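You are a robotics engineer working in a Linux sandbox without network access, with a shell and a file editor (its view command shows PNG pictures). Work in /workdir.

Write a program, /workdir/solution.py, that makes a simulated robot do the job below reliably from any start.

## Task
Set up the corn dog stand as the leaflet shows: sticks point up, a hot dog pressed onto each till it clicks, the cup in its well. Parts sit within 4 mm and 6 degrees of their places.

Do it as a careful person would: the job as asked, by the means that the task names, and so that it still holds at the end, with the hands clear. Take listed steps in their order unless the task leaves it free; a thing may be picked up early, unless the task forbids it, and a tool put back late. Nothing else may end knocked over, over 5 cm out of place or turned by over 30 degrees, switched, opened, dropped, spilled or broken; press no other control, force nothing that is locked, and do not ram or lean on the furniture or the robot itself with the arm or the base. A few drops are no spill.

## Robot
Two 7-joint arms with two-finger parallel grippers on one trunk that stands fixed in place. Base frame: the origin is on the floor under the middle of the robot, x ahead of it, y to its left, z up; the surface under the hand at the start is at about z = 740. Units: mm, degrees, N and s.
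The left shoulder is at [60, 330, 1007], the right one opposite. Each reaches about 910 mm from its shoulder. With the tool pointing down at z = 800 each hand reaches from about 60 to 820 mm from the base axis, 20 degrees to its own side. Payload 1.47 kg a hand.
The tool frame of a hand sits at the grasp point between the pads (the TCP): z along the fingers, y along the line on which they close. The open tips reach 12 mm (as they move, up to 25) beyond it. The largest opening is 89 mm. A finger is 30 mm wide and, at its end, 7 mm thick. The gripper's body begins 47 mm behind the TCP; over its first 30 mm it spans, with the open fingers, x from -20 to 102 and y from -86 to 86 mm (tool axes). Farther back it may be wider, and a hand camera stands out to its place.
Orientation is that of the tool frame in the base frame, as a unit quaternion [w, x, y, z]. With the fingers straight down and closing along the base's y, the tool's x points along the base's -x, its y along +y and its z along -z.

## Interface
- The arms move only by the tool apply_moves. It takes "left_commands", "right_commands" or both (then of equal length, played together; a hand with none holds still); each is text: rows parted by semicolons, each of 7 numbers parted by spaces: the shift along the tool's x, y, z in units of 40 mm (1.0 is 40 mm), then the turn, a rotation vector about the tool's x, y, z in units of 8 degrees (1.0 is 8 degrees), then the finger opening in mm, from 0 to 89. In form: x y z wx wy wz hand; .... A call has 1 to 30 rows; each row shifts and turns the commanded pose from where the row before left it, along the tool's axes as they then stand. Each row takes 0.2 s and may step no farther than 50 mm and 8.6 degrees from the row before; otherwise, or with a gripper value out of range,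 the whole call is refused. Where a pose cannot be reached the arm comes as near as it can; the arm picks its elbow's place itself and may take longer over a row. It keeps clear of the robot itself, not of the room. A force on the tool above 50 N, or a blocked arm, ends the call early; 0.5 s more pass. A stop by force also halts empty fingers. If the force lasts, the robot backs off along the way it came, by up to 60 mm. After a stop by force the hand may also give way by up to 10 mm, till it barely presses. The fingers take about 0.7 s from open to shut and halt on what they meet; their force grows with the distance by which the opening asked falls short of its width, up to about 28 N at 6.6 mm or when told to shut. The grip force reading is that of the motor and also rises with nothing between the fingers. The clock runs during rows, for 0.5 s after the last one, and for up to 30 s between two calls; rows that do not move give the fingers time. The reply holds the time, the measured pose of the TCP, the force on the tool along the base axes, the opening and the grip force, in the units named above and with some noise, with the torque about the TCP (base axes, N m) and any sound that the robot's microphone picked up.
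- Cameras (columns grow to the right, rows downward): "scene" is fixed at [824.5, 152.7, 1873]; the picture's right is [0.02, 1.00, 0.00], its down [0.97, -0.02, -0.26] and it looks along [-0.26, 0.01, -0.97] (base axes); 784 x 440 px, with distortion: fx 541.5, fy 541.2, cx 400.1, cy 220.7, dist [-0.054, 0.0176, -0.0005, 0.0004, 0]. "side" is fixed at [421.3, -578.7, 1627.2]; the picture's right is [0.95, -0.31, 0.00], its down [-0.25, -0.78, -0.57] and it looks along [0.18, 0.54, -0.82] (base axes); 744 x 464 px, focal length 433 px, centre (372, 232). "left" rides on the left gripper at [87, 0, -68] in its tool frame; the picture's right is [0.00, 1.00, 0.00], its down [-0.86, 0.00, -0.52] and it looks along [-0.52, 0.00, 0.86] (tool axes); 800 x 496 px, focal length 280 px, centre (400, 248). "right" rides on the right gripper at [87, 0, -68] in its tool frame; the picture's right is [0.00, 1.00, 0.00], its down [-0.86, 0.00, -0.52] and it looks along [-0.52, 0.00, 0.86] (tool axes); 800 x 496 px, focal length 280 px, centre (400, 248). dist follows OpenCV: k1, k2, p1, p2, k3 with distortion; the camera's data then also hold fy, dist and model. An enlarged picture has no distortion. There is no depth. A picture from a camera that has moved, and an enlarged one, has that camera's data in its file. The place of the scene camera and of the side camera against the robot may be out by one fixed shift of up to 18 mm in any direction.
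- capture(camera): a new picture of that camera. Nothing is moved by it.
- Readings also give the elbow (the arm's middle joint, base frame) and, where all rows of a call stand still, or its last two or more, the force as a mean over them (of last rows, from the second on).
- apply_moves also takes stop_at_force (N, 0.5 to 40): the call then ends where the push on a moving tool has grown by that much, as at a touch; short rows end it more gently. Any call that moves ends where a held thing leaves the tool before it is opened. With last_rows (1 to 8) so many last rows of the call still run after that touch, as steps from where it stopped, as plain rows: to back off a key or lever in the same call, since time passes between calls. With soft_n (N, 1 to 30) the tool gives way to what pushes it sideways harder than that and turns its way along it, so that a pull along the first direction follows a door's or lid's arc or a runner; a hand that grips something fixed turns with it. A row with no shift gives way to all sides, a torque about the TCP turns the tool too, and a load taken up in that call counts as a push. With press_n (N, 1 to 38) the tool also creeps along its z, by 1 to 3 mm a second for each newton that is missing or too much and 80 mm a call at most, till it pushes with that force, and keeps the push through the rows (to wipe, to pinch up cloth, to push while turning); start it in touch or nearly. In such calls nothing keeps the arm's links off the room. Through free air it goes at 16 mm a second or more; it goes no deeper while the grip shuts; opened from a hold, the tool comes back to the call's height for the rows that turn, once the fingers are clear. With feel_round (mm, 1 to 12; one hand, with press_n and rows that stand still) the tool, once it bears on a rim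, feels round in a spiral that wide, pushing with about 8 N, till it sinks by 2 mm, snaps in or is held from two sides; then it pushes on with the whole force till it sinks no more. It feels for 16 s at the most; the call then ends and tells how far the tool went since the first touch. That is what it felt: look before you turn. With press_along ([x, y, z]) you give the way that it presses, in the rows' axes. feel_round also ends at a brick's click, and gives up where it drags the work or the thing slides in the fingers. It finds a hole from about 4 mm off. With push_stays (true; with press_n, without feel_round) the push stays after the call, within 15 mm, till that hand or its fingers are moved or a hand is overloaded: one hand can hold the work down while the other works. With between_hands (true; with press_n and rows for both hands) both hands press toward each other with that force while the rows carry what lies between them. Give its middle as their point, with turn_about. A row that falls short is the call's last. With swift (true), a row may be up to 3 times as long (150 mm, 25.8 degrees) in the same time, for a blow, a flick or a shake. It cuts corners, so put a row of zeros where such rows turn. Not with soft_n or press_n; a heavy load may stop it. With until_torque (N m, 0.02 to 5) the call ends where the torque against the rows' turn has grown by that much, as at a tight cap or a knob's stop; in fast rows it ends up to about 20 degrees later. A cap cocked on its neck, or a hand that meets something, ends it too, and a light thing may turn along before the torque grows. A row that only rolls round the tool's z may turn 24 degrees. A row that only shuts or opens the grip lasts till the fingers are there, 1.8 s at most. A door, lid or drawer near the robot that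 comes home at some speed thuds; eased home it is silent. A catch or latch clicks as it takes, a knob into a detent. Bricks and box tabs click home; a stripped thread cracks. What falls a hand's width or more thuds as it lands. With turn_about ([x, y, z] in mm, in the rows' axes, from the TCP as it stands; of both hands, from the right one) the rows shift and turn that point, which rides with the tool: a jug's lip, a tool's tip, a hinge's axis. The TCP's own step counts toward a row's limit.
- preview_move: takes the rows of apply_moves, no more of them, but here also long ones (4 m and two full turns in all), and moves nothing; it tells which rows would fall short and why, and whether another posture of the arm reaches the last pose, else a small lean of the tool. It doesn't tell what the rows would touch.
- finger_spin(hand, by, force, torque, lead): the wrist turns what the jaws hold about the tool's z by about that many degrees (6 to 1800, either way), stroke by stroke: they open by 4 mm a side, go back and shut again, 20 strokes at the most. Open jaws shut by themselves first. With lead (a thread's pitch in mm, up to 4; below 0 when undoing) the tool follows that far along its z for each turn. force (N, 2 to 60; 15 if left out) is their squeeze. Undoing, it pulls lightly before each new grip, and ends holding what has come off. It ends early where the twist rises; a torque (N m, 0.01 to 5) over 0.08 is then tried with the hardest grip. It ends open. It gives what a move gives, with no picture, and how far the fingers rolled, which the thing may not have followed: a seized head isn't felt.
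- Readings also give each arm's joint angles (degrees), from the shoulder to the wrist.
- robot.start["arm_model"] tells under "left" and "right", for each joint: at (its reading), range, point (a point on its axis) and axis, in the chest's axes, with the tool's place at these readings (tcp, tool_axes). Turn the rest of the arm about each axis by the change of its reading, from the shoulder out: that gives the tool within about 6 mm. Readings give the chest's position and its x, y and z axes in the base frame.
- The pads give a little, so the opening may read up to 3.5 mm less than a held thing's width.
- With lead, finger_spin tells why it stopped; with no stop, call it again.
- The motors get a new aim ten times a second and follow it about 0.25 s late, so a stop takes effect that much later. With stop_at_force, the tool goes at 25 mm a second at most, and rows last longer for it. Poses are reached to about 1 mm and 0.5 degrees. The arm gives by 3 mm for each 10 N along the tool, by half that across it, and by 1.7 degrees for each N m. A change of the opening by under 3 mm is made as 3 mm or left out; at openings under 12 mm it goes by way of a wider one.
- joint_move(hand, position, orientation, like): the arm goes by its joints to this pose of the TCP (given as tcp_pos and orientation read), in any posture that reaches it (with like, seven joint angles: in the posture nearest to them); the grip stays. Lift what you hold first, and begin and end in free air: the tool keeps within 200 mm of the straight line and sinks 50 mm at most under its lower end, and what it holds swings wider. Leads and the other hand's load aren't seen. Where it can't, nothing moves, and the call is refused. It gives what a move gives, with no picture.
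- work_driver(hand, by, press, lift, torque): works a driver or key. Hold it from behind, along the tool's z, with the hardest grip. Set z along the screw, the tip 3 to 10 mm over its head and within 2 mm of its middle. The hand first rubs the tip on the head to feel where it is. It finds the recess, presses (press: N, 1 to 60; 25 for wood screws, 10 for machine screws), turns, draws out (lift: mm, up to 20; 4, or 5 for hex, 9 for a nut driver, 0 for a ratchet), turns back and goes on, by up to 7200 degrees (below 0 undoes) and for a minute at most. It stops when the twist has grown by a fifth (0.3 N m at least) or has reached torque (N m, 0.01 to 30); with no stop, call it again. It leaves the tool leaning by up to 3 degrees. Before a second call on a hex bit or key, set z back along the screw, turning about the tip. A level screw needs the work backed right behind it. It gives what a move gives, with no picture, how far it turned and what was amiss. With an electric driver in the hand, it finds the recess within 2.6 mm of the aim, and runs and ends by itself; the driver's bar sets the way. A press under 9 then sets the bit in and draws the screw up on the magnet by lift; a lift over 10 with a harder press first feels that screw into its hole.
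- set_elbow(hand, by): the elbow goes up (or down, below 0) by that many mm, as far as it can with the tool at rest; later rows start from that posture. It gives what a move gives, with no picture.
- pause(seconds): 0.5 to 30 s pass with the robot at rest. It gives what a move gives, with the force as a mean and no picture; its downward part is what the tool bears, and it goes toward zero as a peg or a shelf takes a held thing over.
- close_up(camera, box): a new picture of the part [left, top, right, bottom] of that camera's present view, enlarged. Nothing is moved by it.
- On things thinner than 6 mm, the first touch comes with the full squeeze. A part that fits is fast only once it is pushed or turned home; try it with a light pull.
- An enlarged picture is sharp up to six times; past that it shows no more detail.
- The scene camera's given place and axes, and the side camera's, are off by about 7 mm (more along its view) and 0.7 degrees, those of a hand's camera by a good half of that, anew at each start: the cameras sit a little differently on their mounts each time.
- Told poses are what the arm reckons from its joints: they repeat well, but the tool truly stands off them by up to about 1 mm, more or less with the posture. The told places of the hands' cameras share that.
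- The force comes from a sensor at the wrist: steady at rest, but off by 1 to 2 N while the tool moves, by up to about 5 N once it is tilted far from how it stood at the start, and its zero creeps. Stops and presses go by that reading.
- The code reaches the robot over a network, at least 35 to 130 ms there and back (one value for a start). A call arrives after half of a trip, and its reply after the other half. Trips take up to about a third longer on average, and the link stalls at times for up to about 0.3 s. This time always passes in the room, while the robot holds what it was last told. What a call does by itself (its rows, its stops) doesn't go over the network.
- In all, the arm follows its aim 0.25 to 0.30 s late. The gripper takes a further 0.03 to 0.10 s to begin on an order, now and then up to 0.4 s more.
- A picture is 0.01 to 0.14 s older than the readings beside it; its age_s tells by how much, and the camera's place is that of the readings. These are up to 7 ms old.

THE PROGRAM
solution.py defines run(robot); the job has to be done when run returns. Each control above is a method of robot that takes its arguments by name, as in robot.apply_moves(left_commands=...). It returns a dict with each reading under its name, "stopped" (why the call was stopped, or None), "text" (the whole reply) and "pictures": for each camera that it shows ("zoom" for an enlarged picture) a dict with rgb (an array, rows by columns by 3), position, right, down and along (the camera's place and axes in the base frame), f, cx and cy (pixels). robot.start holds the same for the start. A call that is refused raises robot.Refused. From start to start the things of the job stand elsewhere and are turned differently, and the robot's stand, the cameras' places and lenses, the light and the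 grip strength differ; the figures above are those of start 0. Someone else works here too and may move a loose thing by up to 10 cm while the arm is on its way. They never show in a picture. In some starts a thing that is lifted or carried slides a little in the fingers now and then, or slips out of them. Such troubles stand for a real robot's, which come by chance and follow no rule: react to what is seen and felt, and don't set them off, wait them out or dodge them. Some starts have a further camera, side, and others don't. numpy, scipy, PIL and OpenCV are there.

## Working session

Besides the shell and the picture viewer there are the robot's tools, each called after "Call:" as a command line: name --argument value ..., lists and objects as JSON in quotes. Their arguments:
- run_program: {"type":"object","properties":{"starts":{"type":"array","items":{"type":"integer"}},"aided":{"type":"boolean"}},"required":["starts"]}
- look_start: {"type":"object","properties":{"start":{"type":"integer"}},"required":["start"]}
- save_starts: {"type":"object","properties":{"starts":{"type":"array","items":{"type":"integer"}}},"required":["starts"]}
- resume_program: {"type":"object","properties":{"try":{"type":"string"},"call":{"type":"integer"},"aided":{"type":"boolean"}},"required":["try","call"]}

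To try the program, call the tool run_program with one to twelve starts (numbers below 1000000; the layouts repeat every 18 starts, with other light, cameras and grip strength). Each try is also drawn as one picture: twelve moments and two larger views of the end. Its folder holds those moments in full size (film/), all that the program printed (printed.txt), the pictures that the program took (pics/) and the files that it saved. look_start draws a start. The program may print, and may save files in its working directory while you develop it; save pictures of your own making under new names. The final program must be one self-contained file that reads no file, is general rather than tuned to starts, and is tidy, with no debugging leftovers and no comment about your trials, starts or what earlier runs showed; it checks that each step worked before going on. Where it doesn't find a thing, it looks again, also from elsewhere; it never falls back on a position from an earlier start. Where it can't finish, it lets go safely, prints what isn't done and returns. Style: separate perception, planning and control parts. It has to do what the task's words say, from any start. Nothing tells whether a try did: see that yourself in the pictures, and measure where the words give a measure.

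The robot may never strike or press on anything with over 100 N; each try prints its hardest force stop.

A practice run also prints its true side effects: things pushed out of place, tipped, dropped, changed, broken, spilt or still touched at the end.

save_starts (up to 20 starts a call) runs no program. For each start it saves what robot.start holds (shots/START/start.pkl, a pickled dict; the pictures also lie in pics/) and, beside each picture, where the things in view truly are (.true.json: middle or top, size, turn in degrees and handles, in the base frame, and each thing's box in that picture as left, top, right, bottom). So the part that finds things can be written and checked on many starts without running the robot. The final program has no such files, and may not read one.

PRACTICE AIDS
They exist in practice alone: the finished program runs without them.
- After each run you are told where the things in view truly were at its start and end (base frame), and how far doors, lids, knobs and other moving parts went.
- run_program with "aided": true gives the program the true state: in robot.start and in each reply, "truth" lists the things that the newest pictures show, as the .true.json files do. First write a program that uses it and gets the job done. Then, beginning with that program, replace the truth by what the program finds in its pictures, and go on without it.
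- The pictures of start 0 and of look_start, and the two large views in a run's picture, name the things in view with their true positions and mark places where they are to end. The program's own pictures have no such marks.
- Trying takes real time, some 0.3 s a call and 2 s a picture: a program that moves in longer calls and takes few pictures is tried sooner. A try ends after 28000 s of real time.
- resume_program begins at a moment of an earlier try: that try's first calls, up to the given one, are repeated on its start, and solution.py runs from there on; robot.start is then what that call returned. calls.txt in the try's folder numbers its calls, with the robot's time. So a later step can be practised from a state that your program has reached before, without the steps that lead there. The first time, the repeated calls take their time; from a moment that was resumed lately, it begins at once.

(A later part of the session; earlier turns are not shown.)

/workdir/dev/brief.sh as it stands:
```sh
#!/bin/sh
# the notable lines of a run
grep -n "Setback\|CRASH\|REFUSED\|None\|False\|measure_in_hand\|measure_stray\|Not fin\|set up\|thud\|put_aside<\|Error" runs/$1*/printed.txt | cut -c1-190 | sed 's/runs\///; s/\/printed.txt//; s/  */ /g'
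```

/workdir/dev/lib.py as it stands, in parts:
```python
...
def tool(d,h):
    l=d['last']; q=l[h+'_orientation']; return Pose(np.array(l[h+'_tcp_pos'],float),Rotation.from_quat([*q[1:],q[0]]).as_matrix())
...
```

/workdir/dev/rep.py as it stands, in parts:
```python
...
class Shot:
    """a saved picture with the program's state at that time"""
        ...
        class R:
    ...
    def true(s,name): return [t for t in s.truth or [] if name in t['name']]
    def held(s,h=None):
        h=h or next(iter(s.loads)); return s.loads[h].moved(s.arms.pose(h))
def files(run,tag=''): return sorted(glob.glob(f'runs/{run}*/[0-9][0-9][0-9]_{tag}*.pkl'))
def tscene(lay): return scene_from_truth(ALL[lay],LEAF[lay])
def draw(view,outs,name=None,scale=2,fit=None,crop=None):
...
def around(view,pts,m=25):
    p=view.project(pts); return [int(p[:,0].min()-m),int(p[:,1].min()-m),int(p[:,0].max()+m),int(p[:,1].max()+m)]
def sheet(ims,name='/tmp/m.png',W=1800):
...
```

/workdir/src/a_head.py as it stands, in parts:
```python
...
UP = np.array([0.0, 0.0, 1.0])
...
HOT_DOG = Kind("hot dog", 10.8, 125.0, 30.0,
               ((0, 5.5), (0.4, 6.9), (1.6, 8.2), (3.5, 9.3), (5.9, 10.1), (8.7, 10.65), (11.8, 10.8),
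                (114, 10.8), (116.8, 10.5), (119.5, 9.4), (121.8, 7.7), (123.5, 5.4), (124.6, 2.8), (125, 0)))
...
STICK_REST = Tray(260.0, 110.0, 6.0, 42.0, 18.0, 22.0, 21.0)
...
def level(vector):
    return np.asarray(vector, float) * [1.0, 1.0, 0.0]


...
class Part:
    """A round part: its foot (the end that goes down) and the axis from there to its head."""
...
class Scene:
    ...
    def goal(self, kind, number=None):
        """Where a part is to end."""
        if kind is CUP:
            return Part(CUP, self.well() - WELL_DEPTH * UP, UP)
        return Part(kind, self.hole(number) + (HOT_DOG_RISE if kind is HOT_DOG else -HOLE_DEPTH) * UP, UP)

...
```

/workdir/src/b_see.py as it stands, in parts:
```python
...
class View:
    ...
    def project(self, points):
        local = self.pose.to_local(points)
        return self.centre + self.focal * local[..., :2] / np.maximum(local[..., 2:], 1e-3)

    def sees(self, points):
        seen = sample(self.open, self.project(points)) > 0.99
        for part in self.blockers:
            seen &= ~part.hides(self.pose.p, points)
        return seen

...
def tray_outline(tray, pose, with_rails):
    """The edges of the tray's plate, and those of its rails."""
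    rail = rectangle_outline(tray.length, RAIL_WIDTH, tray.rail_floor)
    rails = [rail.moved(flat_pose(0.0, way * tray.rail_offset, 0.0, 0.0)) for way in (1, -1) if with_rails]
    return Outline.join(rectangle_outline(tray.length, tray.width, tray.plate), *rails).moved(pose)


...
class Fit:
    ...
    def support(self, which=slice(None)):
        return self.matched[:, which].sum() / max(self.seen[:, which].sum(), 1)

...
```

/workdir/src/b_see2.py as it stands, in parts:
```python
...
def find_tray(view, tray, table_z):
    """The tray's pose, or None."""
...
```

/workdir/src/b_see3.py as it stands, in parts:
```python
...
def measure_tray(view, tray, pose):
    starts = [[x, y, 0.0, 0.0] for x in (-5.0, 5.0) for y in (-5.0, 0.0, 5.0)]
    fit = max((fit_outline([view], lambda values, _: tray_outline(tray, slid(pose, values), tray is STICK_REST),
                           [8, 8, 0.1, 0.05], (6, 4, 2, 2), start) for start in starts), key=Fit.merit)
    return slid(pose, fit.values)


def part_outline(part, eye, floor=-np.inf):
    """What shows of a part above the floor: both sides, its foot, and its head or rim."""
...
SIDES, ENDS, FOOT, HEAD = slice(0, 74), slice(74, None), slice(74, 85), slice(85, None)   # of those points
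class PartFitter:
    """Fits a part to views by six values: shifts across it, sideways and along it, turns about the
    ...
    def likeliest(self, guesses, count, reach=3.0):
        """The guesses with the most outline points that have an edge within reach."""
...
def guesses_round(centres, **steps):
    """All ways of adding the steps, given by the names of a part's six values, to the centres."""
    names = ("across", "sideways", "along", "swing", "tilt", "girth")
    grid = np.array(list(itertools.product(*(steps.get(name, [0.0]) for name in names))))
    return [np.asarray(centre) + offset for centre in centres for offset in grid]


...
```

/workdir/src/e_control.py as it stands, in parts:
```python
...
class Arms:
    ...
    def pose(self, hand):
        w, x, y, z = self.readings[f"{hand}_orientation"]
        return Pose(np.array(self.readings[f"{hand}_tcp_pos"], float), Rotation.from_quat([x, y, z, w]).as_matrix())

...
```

```bash
cd /workdir && grep "##" runs/014_start2/printed.txt | tail -24 | grep -v "## [0-9][0-9]\|## 5"; cat > /tmp/a.py <<'E'
exec(open('/workdir/dev/rep.py').read())
run='014_start2'
for f in files(run,'show'):
    s=Shot(run,f); v=s.view
    g=s.scene.goal(HOT_DOG,5); g=Part(HOT_DOG,g.foot+2*UP,UP)
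    fitter=PartFitter([v],g,-72.0,level(v.pose.R[:,2]),777)
    leans=np.linspace(-0.045,0.045,7)
    st=fitter.likeliest(guesses_round([np.zeros(6)],swing=leans),2)
    p,fit=fitter.fit([0.01,0.01,1,0.025,0.0001,0.03],(4,3,2,2),st)
    t=[t for t in s.true('hot dog') if t['centre'][2]>850][0]
    print(f.split('/')[-1][:3],'%.2f'%((p.middle-g.middle)@v.pose.R[:,0]),'%.2f'%fit.support(SIDES),t['centre'],end='\n' if (int(f.split('/')[-1][:3])-1)%6==0 else ' | ')
print(v.pose.R[:,0]*100)
draw(v,[],'/tmp/m.png',2)
E
OMP_NUM_THREADS=1 python /tmp/a.py | sed 's/\.0,/,/g;s/\.0\]/]/g' | cut -c1-250
```

```text
## trial 1 -2 [ 0.9 -2.1 63.2] 2.4
## held [([605.0, -89.0, 896.0], 2), ([605.0, -86.0, 821.0], 2)]
## 0 [([605.0, -88.0, 897.0], 2), ([605.0, -86.0, 821.0], 2)]
## trial -1 0 [-0.8  0.3 63. ] -0.17
## held [([604.0, -86.0, 897.0], 2), ([605.0, -84.0, 821.0], 1)]
## 0 [([603.0, -88.0, 897.0], 2), ([605.0, -86.0, 821.0], 2)]
## trial 1 0 [ 1.   0.1 62.9] 0.36
## held [([605.0, -88.0, 897.0], 2), ([606.0, -86.0, 821.0], 2)]
## 0 [([605.0, -89.0, 897.0], 2), ([605.0, -86.0, 821.0], 2)]
002 -0.18 0.25 [606, -85, 957] | 003 0.94 0.99 [605, -86, 897] | 004 1.02 0.99 [605, -86, 897] | 005 1.02 0.99 [605, -86, 897] | 006 1.05 0.99 [605, -86, 897] | 007 1.04 0.99 [605, -86, 897]
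008 0.79 0.97 [605, -86, 897] | 009 1.15 0.98 [605, -87, 897] | 010 1.13 0.98 [605, -87, 897] | 011 1.16 0.97 [605, -87, 897] | 012 1.12 0.98 [605, -87, 897] | 013 1.06 0.98 [605, -87, 897]
014 1.51 1.00 [604, -87, 897] | 015 1.24 0.98 [603, -88, 897] | 016 1.26 0.98 [603, -88, 897] | 017 1.24 0.98 [603, -88, 897] | 018 1.27 0.98 [603, -88, 897] | 019 1.15 0.98 [603, -88, 897]
020 0.55 0.91 [605, -88, 897] | 021 0.92 1.00 [605, -89, 897] | 022 0.90 1.00 [605, -89, 897] | 023 0.92 1.00 [605, -89, 897] | 024 1.00 1.00 [605, -89, 897] | 025 0.94 1.00 [605, -89, 897]
026 1.29 0.99 [604, -90, 896] | 027 1.19 0.97 [604, -89, 897] | 028 1.10 0.97 [604, -89, 897] | 029 1.19 0.97 [604, -89, 897] | 030 1.16 0.97 [604, -89, 897] | 031 1.18 0.97 [604, -89, 897]
032 0.85 0.97 [603, -88, 897] | 033 1.26 0.97 [604, -89, 897] | 034 1.14 0.97 [604, -89, 897] | 035 1.27 0.97 [604, -89, 897] | 036 1.31 0.97 [604, -89, 897] | 037 1.25 0.97 [604, -89, 897]
038 0.95 0.99 [605, -89, 896] | 039 1.10 1.00 [605, -88, 897] | 040 1.03 1.00 [605, -88, 897] | 041 1.06 1.00 [605, -88, 897] | 042 1.03 1.00 [605, -88, 897] | 043 0.98 1.00 [605, -88, 897]
044 0.10 0.74 [604, -86, 897] | 045 1.23 0.99 [603, -88, 897] | 046 1.23 0.99 [603, -88, 897] | 047 1.27 0.99 [603, -88, 897] | 048 1.18 0.98 [603, -88, 897] | 049 1.22 0.99 [603, -88, 897]
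050 0.60 0.99 [605, -88, 897] | 051 0.90 1.00 [605, -89, 897] | 052 0.92 1.00 [605, -89, 897] | 053 0.98 1.00 [605, -89, 897] | 054 0.90 0.99 [605, -89, 897] | 055 0.92 1.00 [605, -89, 897]
[-26.    9.4 -96.1]
```

```bash
cd /workdir && sed -i 's/@v.pose.R\[:,0\])/@unit(np.cross(UP,v.pose.R[:,2])))/; s/print(v.pose.R\[:,0\]\*100)/print(unit(np.cross(UP,v.pose.R[:,2]))*100)/' /tmp/a.py; OMP_NUM_THREADS=1 python /tmp/a.py | sed 's/\.0,/,/g;s/\.0\]/]/g' | cut -c1-250
```

```text
002 0.35 0.25 [606, -85, 957] | 003 -1.91 0.99 [605, -86, 897] | 004 -1.82 0.99 [605, -86, 897] | 005 -1.82 0.99 [605, -86, 897] | 006 -1.81 0.99 [605, -86, 897] | 007 -1.82 0.99 [605, -86, 897]
008 -1.71 0.97 [605, -86, 897] | 009 -3.45 0.98 [605, -87, 897] | 010 -3.44 0.98 [605, -87, 897] | 011 -3.46 0.97 [605, -87, 897] | 012 -3.44 0.98 [605, -87, 897] | 013 -3.45 0.98 [605, -87, 897]
014 -4.11 1.00 [604, -87, 897] | 015 -4.81 0.98 [603, -88, 897] | 016 -4.81 0.98 [603, -88, 897] | 017 -4.81 0.98 [603, -88, 897] | 018 -4.81 0.98 [603, -88, 897] | 019 -4.82 0.98 [603, -88, 897]
020 -3.87 0.91 [605, -88, 897] | 021 -4.75 1.00 [605, -89, 897] | 022 -4.66 1.00 [605, -89, 897] | 023 -4.67 1.00 [605, -89, 897] | 024 -4.66 1.00 [605, -89, 897] | 025 -4.67 1.00 [605, -89, 897]
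026 -6.11 0.99 [604, -90, 896] | 027 -5.17 0.97 [604, -89, 897] | 028 -5.17 0.97 [604, -89, 897] | 029 -5.17 0.97 [604, -89, 897] | 030 -5.16 0.97 [604, -89, 897] | 031 -5.17 0.97 [604, -89, 897]
032 -4.99 0.97 [603, -88, 897] | 033 -5.17 0.97 [604, -89, 897] | 034 -5.19 0.97 [604, -89, 897] | 035 -5.19 0.97 [604, -89, 897] | 036 -5.18 0.97 [604, -89, 897] | 037 -5.20 0.97 [604, -89, 897]
038 -4.59 0.99 [605, -89, 896] | 039 -4.55 1.00 [605, -88, 897] | 040 -4.56 1.00 [605, -88, 897] | 041 -4.55 1.00 [605, -88, 897] | 042 -4.56 1.00 [605, -88, 897] | 043 -4.56 1.00 [605, -88, 897]
044 -2.93 0.74 [604, -86, 897] | 045 -4.85 0.99 [603, -88, 897] | 046 -4.92 0.99 [603, -88, 897] | 047 -4.84 0.99 [603, -88, 897] | 048 -4.91 0.98 [603, -88, 897] | 049 -4.85 0.99 [603, -88, 897]
050 -4.22 0.99 [605, -88, 897] | 051 -4.85 1.00 [605, -89, 897] | 052 -4.86 1.00 [605, -89, 897] | 053 -4.86 1.00 [605, -89, 897] | 054 -4.86 0.99 [605, -89, 897] | 055 -4.86 1.00 [605, -89, 897]
[33.9 94.1 -0. ]
```

View /tmp/m.png

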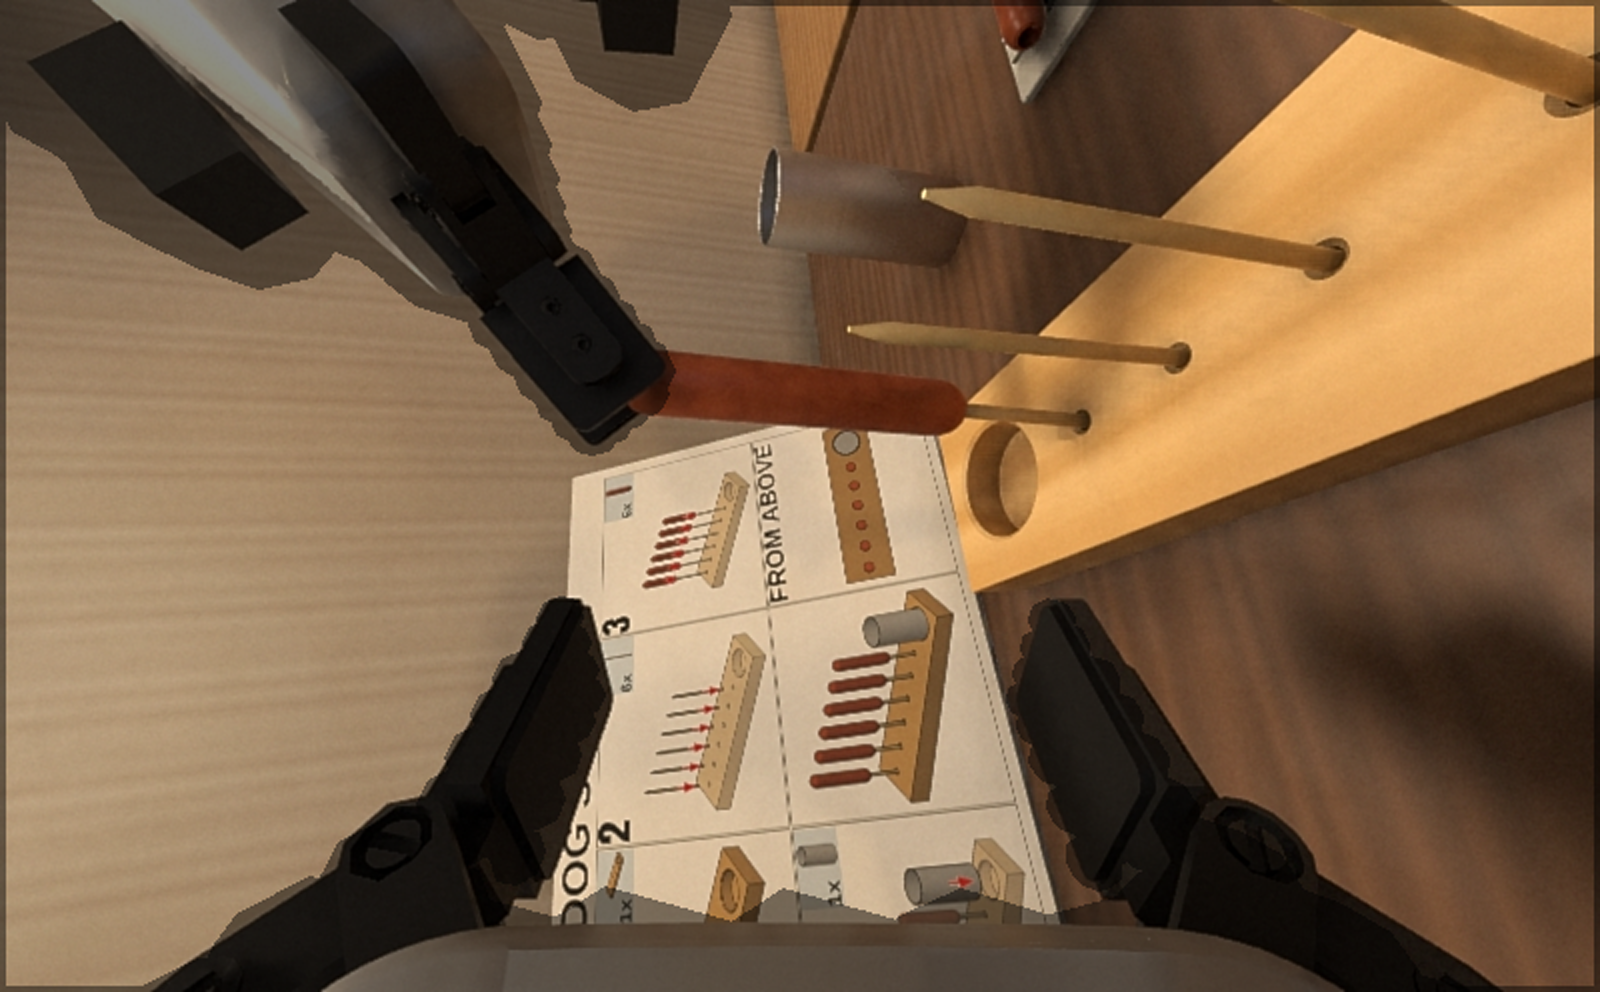

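```bash
cd /workdir && awk 'NR<=215' runs/013_start1/printed.txt | grep -v " J \|fingers<" | cut -c1-175 | sed 's/   */ /g' | awk 'NR>=8'
```

```text
 11 0.0 PIC 004_calibrate right
 14 0.0 PIC 005_calibrate right
 . find_block [720.9 45.8 776. ] -72.9 
 . calibrate_mount [ 4.3 -2.3 10.3] 0.1 | [721.2 38.7 777.5] -72.9 | 0.96 
 . calibrate_mount [ 5.3 -2. 12.7] 0.3 | [722. 38.5 775.9] 107.0 | 0.71 
 . calibrate_mount [ 4.6 -3.4 11.9] 0.2 | [721.8 38.7 776. ] -73.0 | 0.92 
 17 0.0 PIC 006_rods_on_tray right
 . find_tray [ 678. -244. 740.] 3.0 
 . measure_tray [ 677. -242.1 740. ] 1.3 
 . measure_lying hot dog mid [ 660.4 -241.4 760.3] ax [-1. 57. -0.] g0.98 err [1.4 2.6 0.3] tilt 90 72/74 3/11 11/11 v[-0. 0.6 2.8 -0.5 -0. -2.1] 
 . foot_evidence 0.00 
 19 0.0 PIC 007_with_foot_first right
 . foot_evidence -1.73 
 . measure_lying hot dog mid [ 660.4 -242.7 760.2] ax [ 1. -57. 0.] g0.98 err [1.4 1.3 0.2] tilt 90 72/74 5/11 10/11 v[-0. -0. 1.3 -0. 0. -0.3] 
 . measure_lying hot dog mid [ 703.1 -240.4 760.3] ax [-1. 57. -0.] g1.00 err [1.1 2.6 0.3] tilt 90 65/74 2/11 11/11 v[-0. -0.4 -2.1 -0.6 -0. -0.5] 
 . foot_evidence 0.00 
 . foot_evidence -1.71 
 . measure_lying hot dog mid [ 703.1 -240.8 760.3] ax [ 1. -57. 0.] g1.00 err [1.1 2.2 0.3] tilt 90 63/74 2/11 11/11 v[0. 0. 0.5 0.1 0. 0. ] 
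 . measure_lying hot dog mid [ 617.6 -242.5 760.3] ax [-1. 57. -0.] g0.98 err [1.6 2.5 0.3] tilt 90 71/74 2/11 11/11 v[-0. 1.4 3.7 -0.6 -0. -1.6] 
 . foot_evidence 0.00 
 . foot_evidence -1.70 
 . measure_lying hot dog mid [ 617.7 -242.9 760.3] ax [ 1. -57. 0.] g0.98 err [1.7 2.1 0.3] tilt 90 71/74 2/11 11/11 v[-0. -0. 0.4 0. -0. -0.1] 
 . measure_lying hot dog mid [ 746.4 -239. 760.2] ax [-2. 57. -0.] g0.96 err [1.4 3. 0.2] tilt 90 71/74 8/11 11/11 v[-0.1 -0.6 -0.7 -0.4 -0. -3.9] 
 . foot_evidence 0.00 
 . foot_evidence -1.35 
 . measure_lying hot dog mid [ 746.4 -240.3 760.2] ax [ 1. -57. 0.] g0.96 err [1.4 1.7 0.2] tilt 90 71/74 9/11 11/11 v[-0. -0. 1.2 -0.1 0. -0.5] 
 . measure_lying hot dog mid [ 574.7 -243.5 760.2] ax [-1. 57. -0.] g0.96 err [1.7 2.5 0.2] tilt 90 72/74 4/11 11/11 v[-0.1 2. 2.6 -0.8 -0. -4.4] 
 . foot_evidence 0.00 
 . foot_evidence -0.99 
 21 0.0 PIC 008_with_foot_first right
 . foot_evidence -1.67 
 . measure_lying hot dog mid [ 574.7 -245.1 760.2] ax [ 1. -57. 0.] g0.95 err [1.7 0.9 0.2] tilt 90 72/74 10/11 4/11 v[-0. 0. 1.6 0. 0. -0.4] 
 . measure_lying hot dog mid [ 789.5 -237.8 760.2] ax [-2. 57. 0.] g0.95 err [1.5 3.2 0.2] tilt 90 74/74 8/11 10/11 v[-0.1 -1.1 -1.5 -0.3 0. -5.3] 
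 . foot_evidence 0.00 
 . foot_evidence 0.00 
 . foot_evidence 0.00 
 23 0.0 PIC 009_with_foot_first right
 . foot_evidence -1.67 
 . measure_lying hot dog mid [ 789.6 -239.4 760.2] ax [ 2. -57. 0.] g0.94 err [1.6 1.6 0.2] tilt 90 74/74 10/11 11/11 v[-0. -0. 1.6 -0.1 0. -0.7] 
 25 0.0 PIC 010_examine_cup right
 . measure_cup cup mid [ 510.9 -111.2 804.9] ax [-0. -0. 57.] g1.00 err [-0.1 -0.2 -0.1] tilt 0 49/74 7/11 47/60 v[-0.8 1.1 -0.1 0. -0. -0. ] 
 29 0.0 PIC 011_calibrate left
 32 0.0 PIC 012_calibrate left
 34 0.0 PIC 013_calibrate left
 36 0.0 PIC 014_calibrate left
 . find_block [724.4 40.6 776. ] -73.5 
 . calibrate_mount [-3.6 1.9 -3.9] -0.2 | [721.2 38.6 776.9] -73.1 | 0.99 
 . calibrate_mount [-3.3 1.7 -3.6] -0.7 | [721.4 37.9 777.1] 107.3 | 0.70 
 . calibrate_mount [-3.4 1.5 -3.2] -0.2 | [721.4 38.3 776. ] -73.2 | 0.96 
 38 0.0 PIC 015_rods_on_tray left
 . find_tray [702. 336. 740.] 177.0 
 . measure_tray [692.2 338.2 740. ] 177.8 
 40 0.0 PIC 016_stray_rod left
 42 0.0 PIC 017_stray_rod left
 . measure_stray stick mid [721.1 336.9 765.5] ax [ -2. -57. -1.] g0.97 err [-0.9 -0.1 4.5] tilt 90 148/148 11/22 18/22 v[ 4.6 0.1 -4.3 -0.2 -0.5 -2.7] 
 . foot_evidence 1.17 67/74 0/11 11/11 v[-0. -0. -0.3 -0. -0. -1.6] 
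 . foot_evidence 1.17 67/74 0/11 11/11 v[ 0. 0. -2.1 -0. 0. -0.5] 
 . measure_lying stick mid [721.1 338.5 765.6] ax [ -2. -57. -1.] g0.96 err [-0.9 1.5 4.6] tilt 90 74/74 0/11 11/11 v[-0. 0. -1.7 -0. 0. -1.7] 
 44 0.0 PIC 018_stray_rod left
 46 0.0 PIC 019_stray_rod left
 . measure_stray stick mid [679.5 338.5 762.6] ax [ -2. -57. -0.] g0.97 err [ 0.5 -0.5 1.6] tilt 90 148/148 22/22 22/22 v[ 1.6 0.5 -4.2 -0.2 -0.2 -3.1] 
 . foot_evidence 2.33 69/74 1/11 11/11 v[-0. -0.1 0.8 0.1 0. -1.7] 
 . foot_evidence 2.17 72/74 9/11 2/11 v[-0. 0.1 6.6 -0. -0. -0.7] 
 . measure_lying stick mid [679.4 338.8 762.5] ax [ -2. -57. -0.] g0.95 err [ 0.4 -0.2 1.5] tilt 90 73/74 11/11 11/11 v[-0.1 0.1 -0.3 0.1 -0. -2. ] 
 48 0.0 PIC 020_stray_rod left
 50 0.0 PIC 021_stray_rod left
 . measure_stray stick mid [764.5 335.4 765.1] ax [ -2. -57. -0.] g0.97 err [-0.5 -0.6 4.1] tilt 90 148/148 12/22 15/22 v[ 4. -0.6 -3. -0.2 -0.3 -2.7] 
 . foot_evidence 0.67 69/74 11/11 0/11 v[-0. -0.1 9. -0. 0. -2.2] 
 . foot_evidence -0.50 73/74 9/11 6/11 v[-0. 0.1 7.9 -0.1 -0. -0.2] 
 52 0.0 PIC 022_with_foot_first left
 . foot_evidence 1.83 63/74 0/11 11/11 v[-0. -0. 2.5 -0. 0. -1.7] 
 . measure_lying stick mid [764.4 335.3 765. ] ax [ -2. -57. -0.] g0.95 err [-0.6 -0.7 4. ] tilt 90 71/74 11/11 2/11 v[-0. 0.1 0.1 0. 0. -2.5] 
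 54 0.0 PIC 023_stray_rod left
 56 0.0 PIC 024_stray_rod left
 . measure_stray stick mid [635.9 340.3 762.3] ax [ -2. -57. -0.] g0.97 err [-0.1 0.3 1.3] tilt 90 134/148 21/22 20/22 v[ 1.3 0. -1.9 1.7 -0.4 -3.1] 
 . foot_evidence 2.17 66/74 2/11 11/11 v[-0. 0.1 0.8 0.1 0. -1.6] 
 . foot_evidence 1.50 49/74 7/11 4/11 v[-0. -0.1 6.7 -0. -0. -0.7] 
 . measure_lying stick mid [636. 340.5 762.2] ax [ -2. -57. -0.] g0.95 err [0. 0.5 1.2] tilt 90 70/74 11/11 11/11 v[-0.1 -0.1 -0.2 0.1 -0. -1.8] 
 58 0.0 PIC 025_stray_rod left
 60 0.0 PIC 026_stray_rod left
 . measure_stray stick mid [807.2 333.7 764.9] ax [ -2. -57. -0.] g0.98 err [-0.8 -0.3 3.9] tilt 90 148/148 11/22 11/22 v[ 4. 0.6 -3.3 -0.2 -0.1 -2.4] 
 . foot_evidence 0.33 70/74 11/11 1/11 v[-0. -0. 8.1 -0. 0. -2. ] 
 . foot_evidence 0.83 69/74 0/11 11/11 v[ 0. -0. -1.1 -0.1 0. 0.4] 
 . measure_lying stick mid [807.2 333.9 764.9] ax [ -2. -57. -0.] g0.95 err [-0.8 -0.1 3.9] tilt 90 73/74 11/11 0/11 v[-0. 0. -0.2 0. 0. -2.3] 
 62 0.0 PIC 027_stray_rod left
 64 0.0 PIC 028_stray_rod left
 . measure_stray stick mid [592.5 342. 764.8] ax [ 2. 57. -0.] g0.97 err [-0.5 -0. 3.8] tilt 90 115/148 19/22 12/22 v[-9.2 0.6 -1.2 -0.3 13.6 -1.1] 
 . foot_evidence -0.67 73/74 11/11 0/11 v[-0. 0.1 0.8 0.1 0. -1.9] 
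 . foot_evidence 0.00 74/74 0/11 11/11 v[-0. -0.1 0.5 -0.2 0. -1.3] 
 66 0.0 PIC 029_with_foot_first left
 . foot_evidence -0.83 70/74 11/11 3/11 v[-0. -1.3 2.4 0.1 0. -0.6] 
 . measure_lying stick mid [592.4 341.2 764.8] ax [ -2. -57. 0.] g0.95 err [-0.6 -0.8 3.8] tilt 90 73/74 11/11 0/11 v[-0. 0.1 0.8 0.1 0. -1.9] 
 68 0.0 PIC 030_get_bearings scene
 . find_block [715.2 37.1 776. ] -73.8 
 . calibrate_fixed_camera [ 349.3 369. 1841.5] -140.2 
 69 0.0 PIC 031_get_bearings side
 . find_block [715.1 25.8 776. ] -72.6 
 . calibrate_fixed_camera [ 246.5 -571.9 1976.7] -32.5 
 70 0.0 PIC 032_overviews scene
 . find_leaflet [884. -6. 740.] 3.0 
 . find_block [721.7 37.5 776. ] -73.6 
 . find_tray [706. 338. 740.] 177.0 
 . find_tray [ 672. -240. 740.] 0.0 
== CHOOSE stick left [592.4 341.2 764.8] direct True cost 0.2 lean 40 foot [65.1 -0. 72.7] (0.4s)
 73 0.0 PIC 033_take left
 . measure_lying stick mid [592.7 339.8 764.8] ax [ -2. -57. 0.] g0.96 err [-0.3 -2.2 3.8] tilt 90 74/74 11/11 0/11 v[ 0. -0.3 1.4 -0.1 0. 1.5] 
 74 129.9 take<fetch l [591.7 319.2 838.7] F [0.5, -0.5, 0.2] w 19.6 0.1 
 75 133.0 take<fetch l [591.6 318.5 779.1] F [0.6, -0.5, 0.2] w 19.6 0.1 
 77 0.0 PIC 034_take left
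 . check_in_hand stick mid [592. 339.3 764.8] ax [ -2. -57. 0.] g0.95 err [-0. -2.7 3.8] tilt 90 | True 43/51 11/11 0/0 v[ 0. -0.7 0.4 0.1 -0. -0.7] 
 78 136.0 take<fetch l [591.5 317.9 838.6] F [0.4, -0.5, -0.3] w 5.5 26.8 
 82 0.0 PIC 035_bring_above left
 . check_in_hand stick mid [743. -33.3 871.6] ax [-1. -0. 57.] g0.92 err [-2. 1.7 3.6] tilt 0 | True 41/56 11/11 0/0 v[ 0. -0.3 0.3 0.2 -0. -3.2] 
 . measure_block [720.5 36. 776. ] -72.7 | 0.84 
 83 142.3 lower_in<set_in l [739.2 -21.4 875.5] F [-0.4, 0.7, 0.1] w 5.5 26.8 
 84 143.8 lower_in<set_in l [739.4 -20.9 873.8] F [-0.6, 0.9, -0.4] w 5.5 27.6 STOP 4 
 85 144.6 lower_in<set_in l [739.6 -21.1 876.8] F [-0.4, 0.7, -0.6] w 5.5 27.2 
 86 145.4 lower_in<set_in l [740.2 -23.3 875.4] F [-0.3, 0.6, -0.5] w 5.5 27.2 
 87 146.7 lower_in<set_in l [740.2 -23.6 874.6] F [-0.3, 0.7, 0.4] w 5.5 26.8 STOP 4 
 88 147.6 lower_in<set_in l [739.4 -22.5 875.3] F [-0.1, 1.1, -0.7] w 5.5 26.6 
 89 148.4 lower_in<set_in l [739. -20.6 876.1] F [-0.4, 0.5, -0.4] w 5.5 26.7 
 90 149.9 lower_in<set_in l [739.2 -20.4 872.3] F [-0.3, 1.4, -0.3] w 5.5 27.2 STOP 4 
 91 150.8 lower_in<set_in l [738.6 -19.8 876. ] F [-0.4, 1.0, -0.6] w 5.5 27.7 
 92 151.6 lower_in<set_in l [741.7 -20.8 876. ] F [-0.5, 0.6, -0.3] w 5.5 26.2 
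 93 153.1 lower_in<set_in l [741. -21.1 873.1] F [-0.2, 0.7, -0.4] w 5.5 26.9 STOP 4 
 94 153.9 lower_in<set_in l [740.3 -21.9 876. ] F [-0.5, 0.9, -0.5] w 5.5 26.9 
 95 154.7 lower_in<set_in l [738.4 -21.3 875.3] F [-0.4, 0.8, -0.5] w 5.5 26.9 
 96 156.4 lower_in<set_in l [738.8 -21.4 864.7] F [0.1, 2.2, 0.4] w 5.5 26.7 
 97 158.1 lower_in<set_in l [738.4 -22. 852.3] F [1.8, 1.9, -0.2] w 5.5 27.3 STOP 4 
 98 159.3 lower_in<set_in l [737.2 -22.9 876.3] F [-0.2, 1.2, -6.7] w 5.5 27.3 
 99 160.7 lower_in<set_in l [740.9 -24.4 878. ] F [-0.2, 0.9, -0.3] w 5.5 26.9 STOP 1 
 100 161.7 lower_in<set_in l [739.9 -20.3 892.7] F [-0.2, 0.7, -0.3] w 5.5 27.4 
 103 0.0 PIC 036_bring_above left
 . check_in_hand stick mid [742.5 -34.5 870.4] ax [-0. -0. 57.] g0.93 err [-2.5 1.5 3.4] tilt 1 | True 45/53 11/11 0/0 v[-0. 0. -0.2 0.1 0. 0.5] 
 105 0.0 PIC 037_measure_load right
 . measure_in_hand stick mid [743.7 -35.5 866.8] ax [ 0. -0. 57.] g0.93 err [-1.3 0.5 -0.2] tilt 1 103/108 17/22 7/11 v[ 1.7 0.1 -3.8 0.1 0.4 0.7] 
 108 0.0 PIC 038_bring_above left
 . measure_block [725.9 27.6 776. ] -73.4 | 0.80 
 109 172.8 lower_in<set_in l [738.6 -31.1 879.7] F [0.2, 0.6, -0.7] w 5.5 27.1 
 110 174.5 lower_in<set_in l [738.6 -30.7 874.9] F [0.5, 0.9, -0.3] w 5.5 27.0 STOP 5 
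 111 175.4 lower_in<set_in l [738. -32. 879.1] F [0.1, 0.7, -0.8] w 5.5 26.8 
 112 176.2 lower_in<set_in l [739.4 -32. 880.3] F [0.2, 1.0, -0.6] w 5.5 26.9 
 113 178.0 lower_in<set_in l [739.3 -32.9 875.3] F [0.2, 0.3, 0.2] w 5.5 26.9 STOP 6 
 114 178.9 lower_in<set_in l [738.9 -33.2 879.3] F [0.2, 0.4, -0.8] w 5.5 26.5 
 115 179.7 lower_in<set_in l [736.9 -30.6 880.3] F [0.1, 0.3, -0.5] w 5.5 26.3 
 116 182.3 lower_in<set_in l [737.7 -30.4 868.1] F [-0.2, 1.7, -0.6] w 5.5 27.1 
 117 183.8 lower_in<set_in l [737.1 -30.8 851.7] F [0.5, 2.2, 0.0] w 5.5 27.0 
 118 185.6 lower_in<set_in l [737.4 -30.6 845.2] F [0.3, 1.3, 0.5] w 5.5 26.7 STOP 5 
 120 188.5 let_go<lower_in l [705.6 10.3 862.5] F [-0.1, 0.5, -0.6] w 20.0 0.0 
 121 0.0 PIC 039_confirm left
 . measure_standing stick mid [746.5 -43.8 821.1] ax [-1. 1. 57.] g0.99 err [ 0.5 -1.8 0.1] tilt 0 51/60 0/0 11/11 v[-0. -0.3 0.1 0.1 -0.9 -1.2] 
== CHOOSE stick left [636. 340.5 762.2] direct True cost 0.4 lean 40 foot [65.1 -0. 72.7] (0.3s)
 124 0.0 PIC 040_take left
 . measure_lying stick mid [635.2 339.8 762.1] ax [ -2. -57. -0.] g0.97 err [ 0.2 -0.2 1.1] tilt 90 73/74 11/11 11/11 v[-0.1 0.8 0.7 -0.3 0. 1.7] 
 125 194.2 take<fetch l [634.2 317.3 835.4] F [0.4, -0.8, 0.3] w 20.0 0.0 
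 126 197.2 take<fetch l [634.4 318.2 776. ] F [0.5, -0.7, 0.7] w 20.0 0.2 
```

```bash
cd /workdir && cat > /tmp/a.py <<'E'
exec(open('/workdir/dev/rep.py').read())
s=Shot('013_start1',15); print(s.true('rest')); T=tscene(1).trays[STICK_REST]; print(T.p)
rough=find_tray(s.view,STICK_REST,740); m=measure_tray(s.view,STICK_REST,rough); print(rough.p,m.p)
c=around(s.view,tray_outline(STICK_REST,m,True).points,30)
sheet([draw(s.view,[tray_outline(STICK_REST,m,True)],None,2,None,c),draw(s.view,[tray_outline(STICK_REST,T,True)],None,2,None,c)])
E
OMP_NUM_THREADS=1 python /tmp/a.py; dev/brief.sh 013_start2 | cut -c1-170 | grep -v REFUSED | grep -v "put_aside<" | head -50
```

```text
[{'name': 'stick rest', 'centre': [700.0, 338.0, 751.0], 'size': [110.0, 260.0, 22.0], 'yaw': -92.0, 'tilt': 0, 'foot_top_z': [740.0, 762.0]}]
[700.5 338.  740. ]
[702. 336. 740.] [692.2 338.2 740. ]
43: . measure_stray hot dog mid [ 498.1 -351.6 760.7] ax [ 2. 57. 0.] g0.97 err [1.1 1.4 0.7] tilt 90 147/148 22/22 22/22 v[ 0.4 0.1 1.4 0.2 -0. -3.2] 
54: . measure_stray hot dog mid [ 454.9 -352.1 761.3] ax [ -2. -57. 0.] g0.97 err [ 0.9 -0.1 1.3] tilt 90 147/148 18/22 22/22 v[ 1.1 -0.7 -2.1 0.1 0.2 -3.2] 
69: . measure_stray hot dog mid [ 411.9 -351.5 760.5] ax [ -2. -57. 0.] g0.99 err [ 0.9 -0.5 0.5] tilt 90 148/148 22/22 22/22 v[ 0.2 0.1 3.2 0.3 0.1 -0.9] 
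84: . measure_stray hot dog mid [ 368.7 -348.6 761.6] ax [ 2. 57. -0.] g0.97 err [0.7 1.4 1.6] tilt 90 145/148 22/22 22/22 v[ 0.6 -0.5 0.1 0.2 0.1 -0.5] 
141: . find_block None 
156: . check_in_hand stick mid [416.7 245. 761. ] ax [ 0. -57. -0.] g0.95 err [-0.3 -0. 0. ] tilt 90 | False 9/46 1/11 0/0 v[-0. 0.1 -0.5 0. 0. 0.1] 
162: . check_in_hand stick mid [605.3 -83.5 870.7] ax [-0. -0. 57.] g0.95 err [-0.7 -0.5 -0.3] tilt 0 | False 20/49 3/11 0/0 v[-0. 0.2 -0.3 0.1 0. -0.5] 
168: . measure_in_hand stick mid [605.2 -84.1 849.3] ax [-0. -0. 57.] g0.95 err [ 0.2 -1.1 -21.7] tilt 1 68/106 17/22 18/22 v[ 0.6 0. -21.6 0.3 0. -0.3] 
199: . check_in_hand stick mid [606.7 -81.3 875.3] ax [-0. 0. 57.] g0.97 err [ -0.3 -0.3 -17.7] tilt 2 | False 18/53 0/11 8/11 v[-0.2 0.1 4.5 0.2 -0. 1.7] 
205: . measure_in_hand stick mid [608. -82. 893.] ax [ 0. 2. 57.] g0.96 err [ 1. -1. 0.] tilt 2 90/106 22/22 11/11 v[-0.7 1.6 22.2 -0.1 -1.7 1.4] 
251: . check_in_hand stick mid [505.3 245. 761. ] ax [ 0. -57. -0.] g0.96 err [-0.7 -0. -0. ] tilt 90 | False 14/46 2/11 0/0 v[-0. 0.2 -0.6 0. 0. -0.3] 
270: . measure_lying None 35/74 5/11 0/11 v[-0. -1.4 2.5 -0.1 0. 0.1] 
271:Setback: the stick isn't where it was.
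301: . check_in_hand stick mid [549.5 244.7 761.1] ax [ 0. -57. -0.] g1.01 err [-0.5 -0.3 0.1] tilt 90 | False 17/48 3/11 0/0 v[-0.1 -0.1 -1. -0.1 0. 3.3] 
306: . check_in_hand stick mid [468.1 -84.5 871.2] ax [ 0. -0. 57.] g1.00 err [0.1 1.5 0.2] tilt 0 | False 24/47 11/11 0/0 v[ 0. 1.5 0.3 0.1 -0. -0.7] 
310: . measure_in_hand stick mid [468.9 -85.4 871.4] ax [ 0. -1. 57.] g1.01 err [0.9 0.6 0.4] tilt 0 89/112 22/22 11/11 v[1.4 1.6 0.5 0.1 0.6 0.3] 
329: . check_in_hand stick mid [594.8 243.4 760.8] ax [ 0. -57. 0.] g0.97 err [-0.2 -1.6 -0.2] tilt 90 | False 20/47 2/11 0/0 v[ 0.1 0.3 1. -0. -0. -0.6] 
336: . check_in_hand stick mid [422.8 -85.5 870.2] ax [-0. 0. 57.] g0.98 err [0.8 0.5 0.2] tilt 0 | False 25/50 11/11 0/0 v[-0.1 1.1 -1. 0.2 0. 0.9] 
340: . measure_in_hand stick mid [423.2 -86.8 862.1] ax [ 0. -1. 57.] g1.00 err [ 1.2 -0.8 -7.9] tilt 0 78/106 7/22 14/22 v[ 1.6 0.7 -9.1 0.4 0.9 3. ] 
351: . check_in_hand stick mid [423.4 -85.7 869. ] ax [-0. -0. 57.] g1.03 err [ 1.4 0.3 -10. ] tilt 1 | False 28/58 4/11 7/11 v[-0.1 0.6 -2. 0.2 0. 2.7] 
355: . measure_in_hand stick mid [422.6 -85.5 879. ] ax [-1. 0. 57.] g1.01 err [ 1.6 0.5 -0. ] tilt 1 81/102 22/22 11/11 v[-1. 0.2 8. 0. -0.5 1.3] 
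412: . measure_standing None 34/36 0/0 6/11 v[0. 0.1 0. 0. 0.6 0.9] 
413:Setback: the stick isn't seen where it stood.
504: . measure_in_hand hot dog mid [606.7 -84.7 976.6] ax [ 0. 0. 57.] g0.96 err [ 0.7 -0.7 -0.4] tilt 0 95/99 15/22 19/20 v[-0.1 -0.3 -1.6 -0.1 0.2 3.3] 
512: . check_in_hand hot dog mid [606. -84.2 979.3] ax [ 0. 0. 57.] g0.96 err [ 1. -0.2 0.3] tilt 0 | False 46/56 8/11 5/7 v[ 0.1 0.3 1.5 -0. -0. -0.9] 
518: . measure_in_hand hot dog mid [606.2 -83.2 978.3] ax [ 0. 0. 57.] g0.97 err [ 1.2 -0.2 -0.7] tilt 0 92/100 17/22 18/22 v[1.2 0.3 0.4 0. 0.2 0.8] 
524:Setback: the hot dog doesn't go in.
565: . measure_stray hot dog mid [ 540. -355.5 760.7] ax [ -2. -57. 0.] g0.99 err [ 0. -1.5 0.7] tilt 90 147/148 22/22 20/22 v[ 0.4 -0.1 -0.3 -1.8 0.2 -0.9] 
576: . measure_stray hot dog mid [ 583.6 -356.3 761. ] ax [ -2. -57. -0.] g1.01 err [ 0.6 -1.3 1. ] tilt 90 137/148 20/22 20/22 v[ 0.7 -1.7 2.2 0.1 -0.3 0.7] 
776: . check_in_hand hot dog mid [ 582.7 -356.8 760.9] ax [ -2. -57. -0.] g1.02 err [ 0.7 -1.8 0.9] tilt 90 | False 36/49 7/11 6/11 v[-0. -0.1 1. -0.1 -0. 2.9] 
784: . check_in_hand hot dog mid [381.5 -88.1 977.8] ax [-0. -0. 57.] g1.01 err [0.5 0.9 0.8] tilt 0 | False 30/51 8/11 2/11 v[ 0.1 -0.3 0.1 0.1 -0. -1.2] 
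790: . measure_in_hand hot dog mid [381.4 -88. 977.8] ax [-0. 0. 57.] g1.00 err [0.4 1. 0.8] tilt 0 65/83 19/22 9/17 v[-0.1 -0.3 0. 0.2 -0.2 -1.7] 
791: . measure_standing None 16/30 0/0 11/11 v[-0.1 -0.2 -0. 1.8 -1.1 -0.4] 
792:Setback: the stick isn't seen where it stood.
917: . measure_standing None 41/71 7/11 2/2 v[ 0. -0.5 -0.3 0.6 1.3 -0.3] 
942: . measure_standing None 44/60 7/11 1/4 v[ 0.1 -0.2 0.5 2.8 1.8 0. ] 
1238: . measure_standing None 56/70 4/11 0/0 v[ 0.1 0.3 1. -1.2 0.2 1.8] 
1258:Not finished: the stand doesn't pass its last check. 0 sticks and 0 hot dogs are not set in; the cup is in its well.
```

View /tmp/m.png

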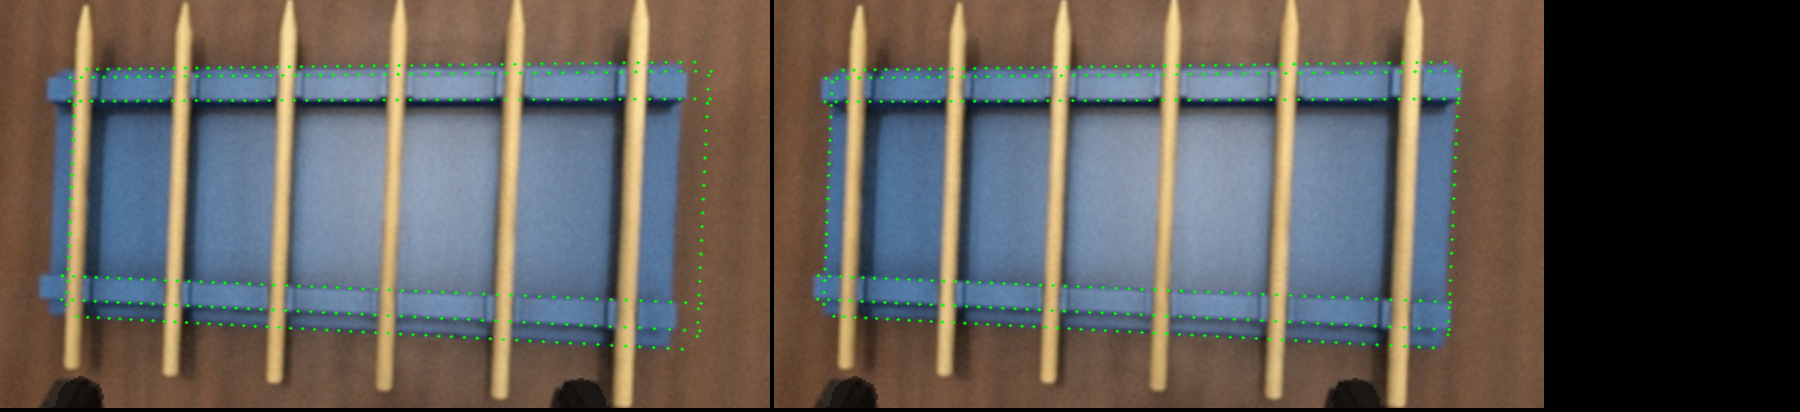

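```bash
cd /workdir && for n in 156 162 168 270 412 784 791 917; do awk -v n=$n 'NR<=n && /PIC/ {l=$4} NR==n {print n,l}' runs/013_start2/printed.txt; done; cat > /tmp/a.py <<'E'
exec(open('/workdir/dev/rep.py').read())
run='013_start2'; ims=[]
for n in map(int,sys.argv[1:]):
    s=Shot(run,n); v=s.view
    if s.loads.get(s.camera): p=s.held()
    else:
        p=min(s.scene.loose,key=lambda p:np.linalg.norm(p.middle-s.tool.p))
    o=part_outline(p,v.pose.p); px=v.project(o.points[v.sees(o.points)]); 
    c=[int(px[:,0].min()-50),int(px[:,1].min()-20),int(px[:,0].max()+50),int(px[:,1].max()+20)]
    ims+=[draw(v,[],None,2,None,c),draw(v,[o],None,2,None,c)]
sheet(ims)
E

```

```text
156 034_take
162 035_bring_above
168 036_measure_load
270 050_take
412 073_bring_above
784 124_bring_above
791 125_measure_load
917 144_confirm
```

```bash
cd /workdir && OMP_NUM_THREADS=1 python /tmp/a.py 34 35 50 60 124
```

```text
(no output)
```

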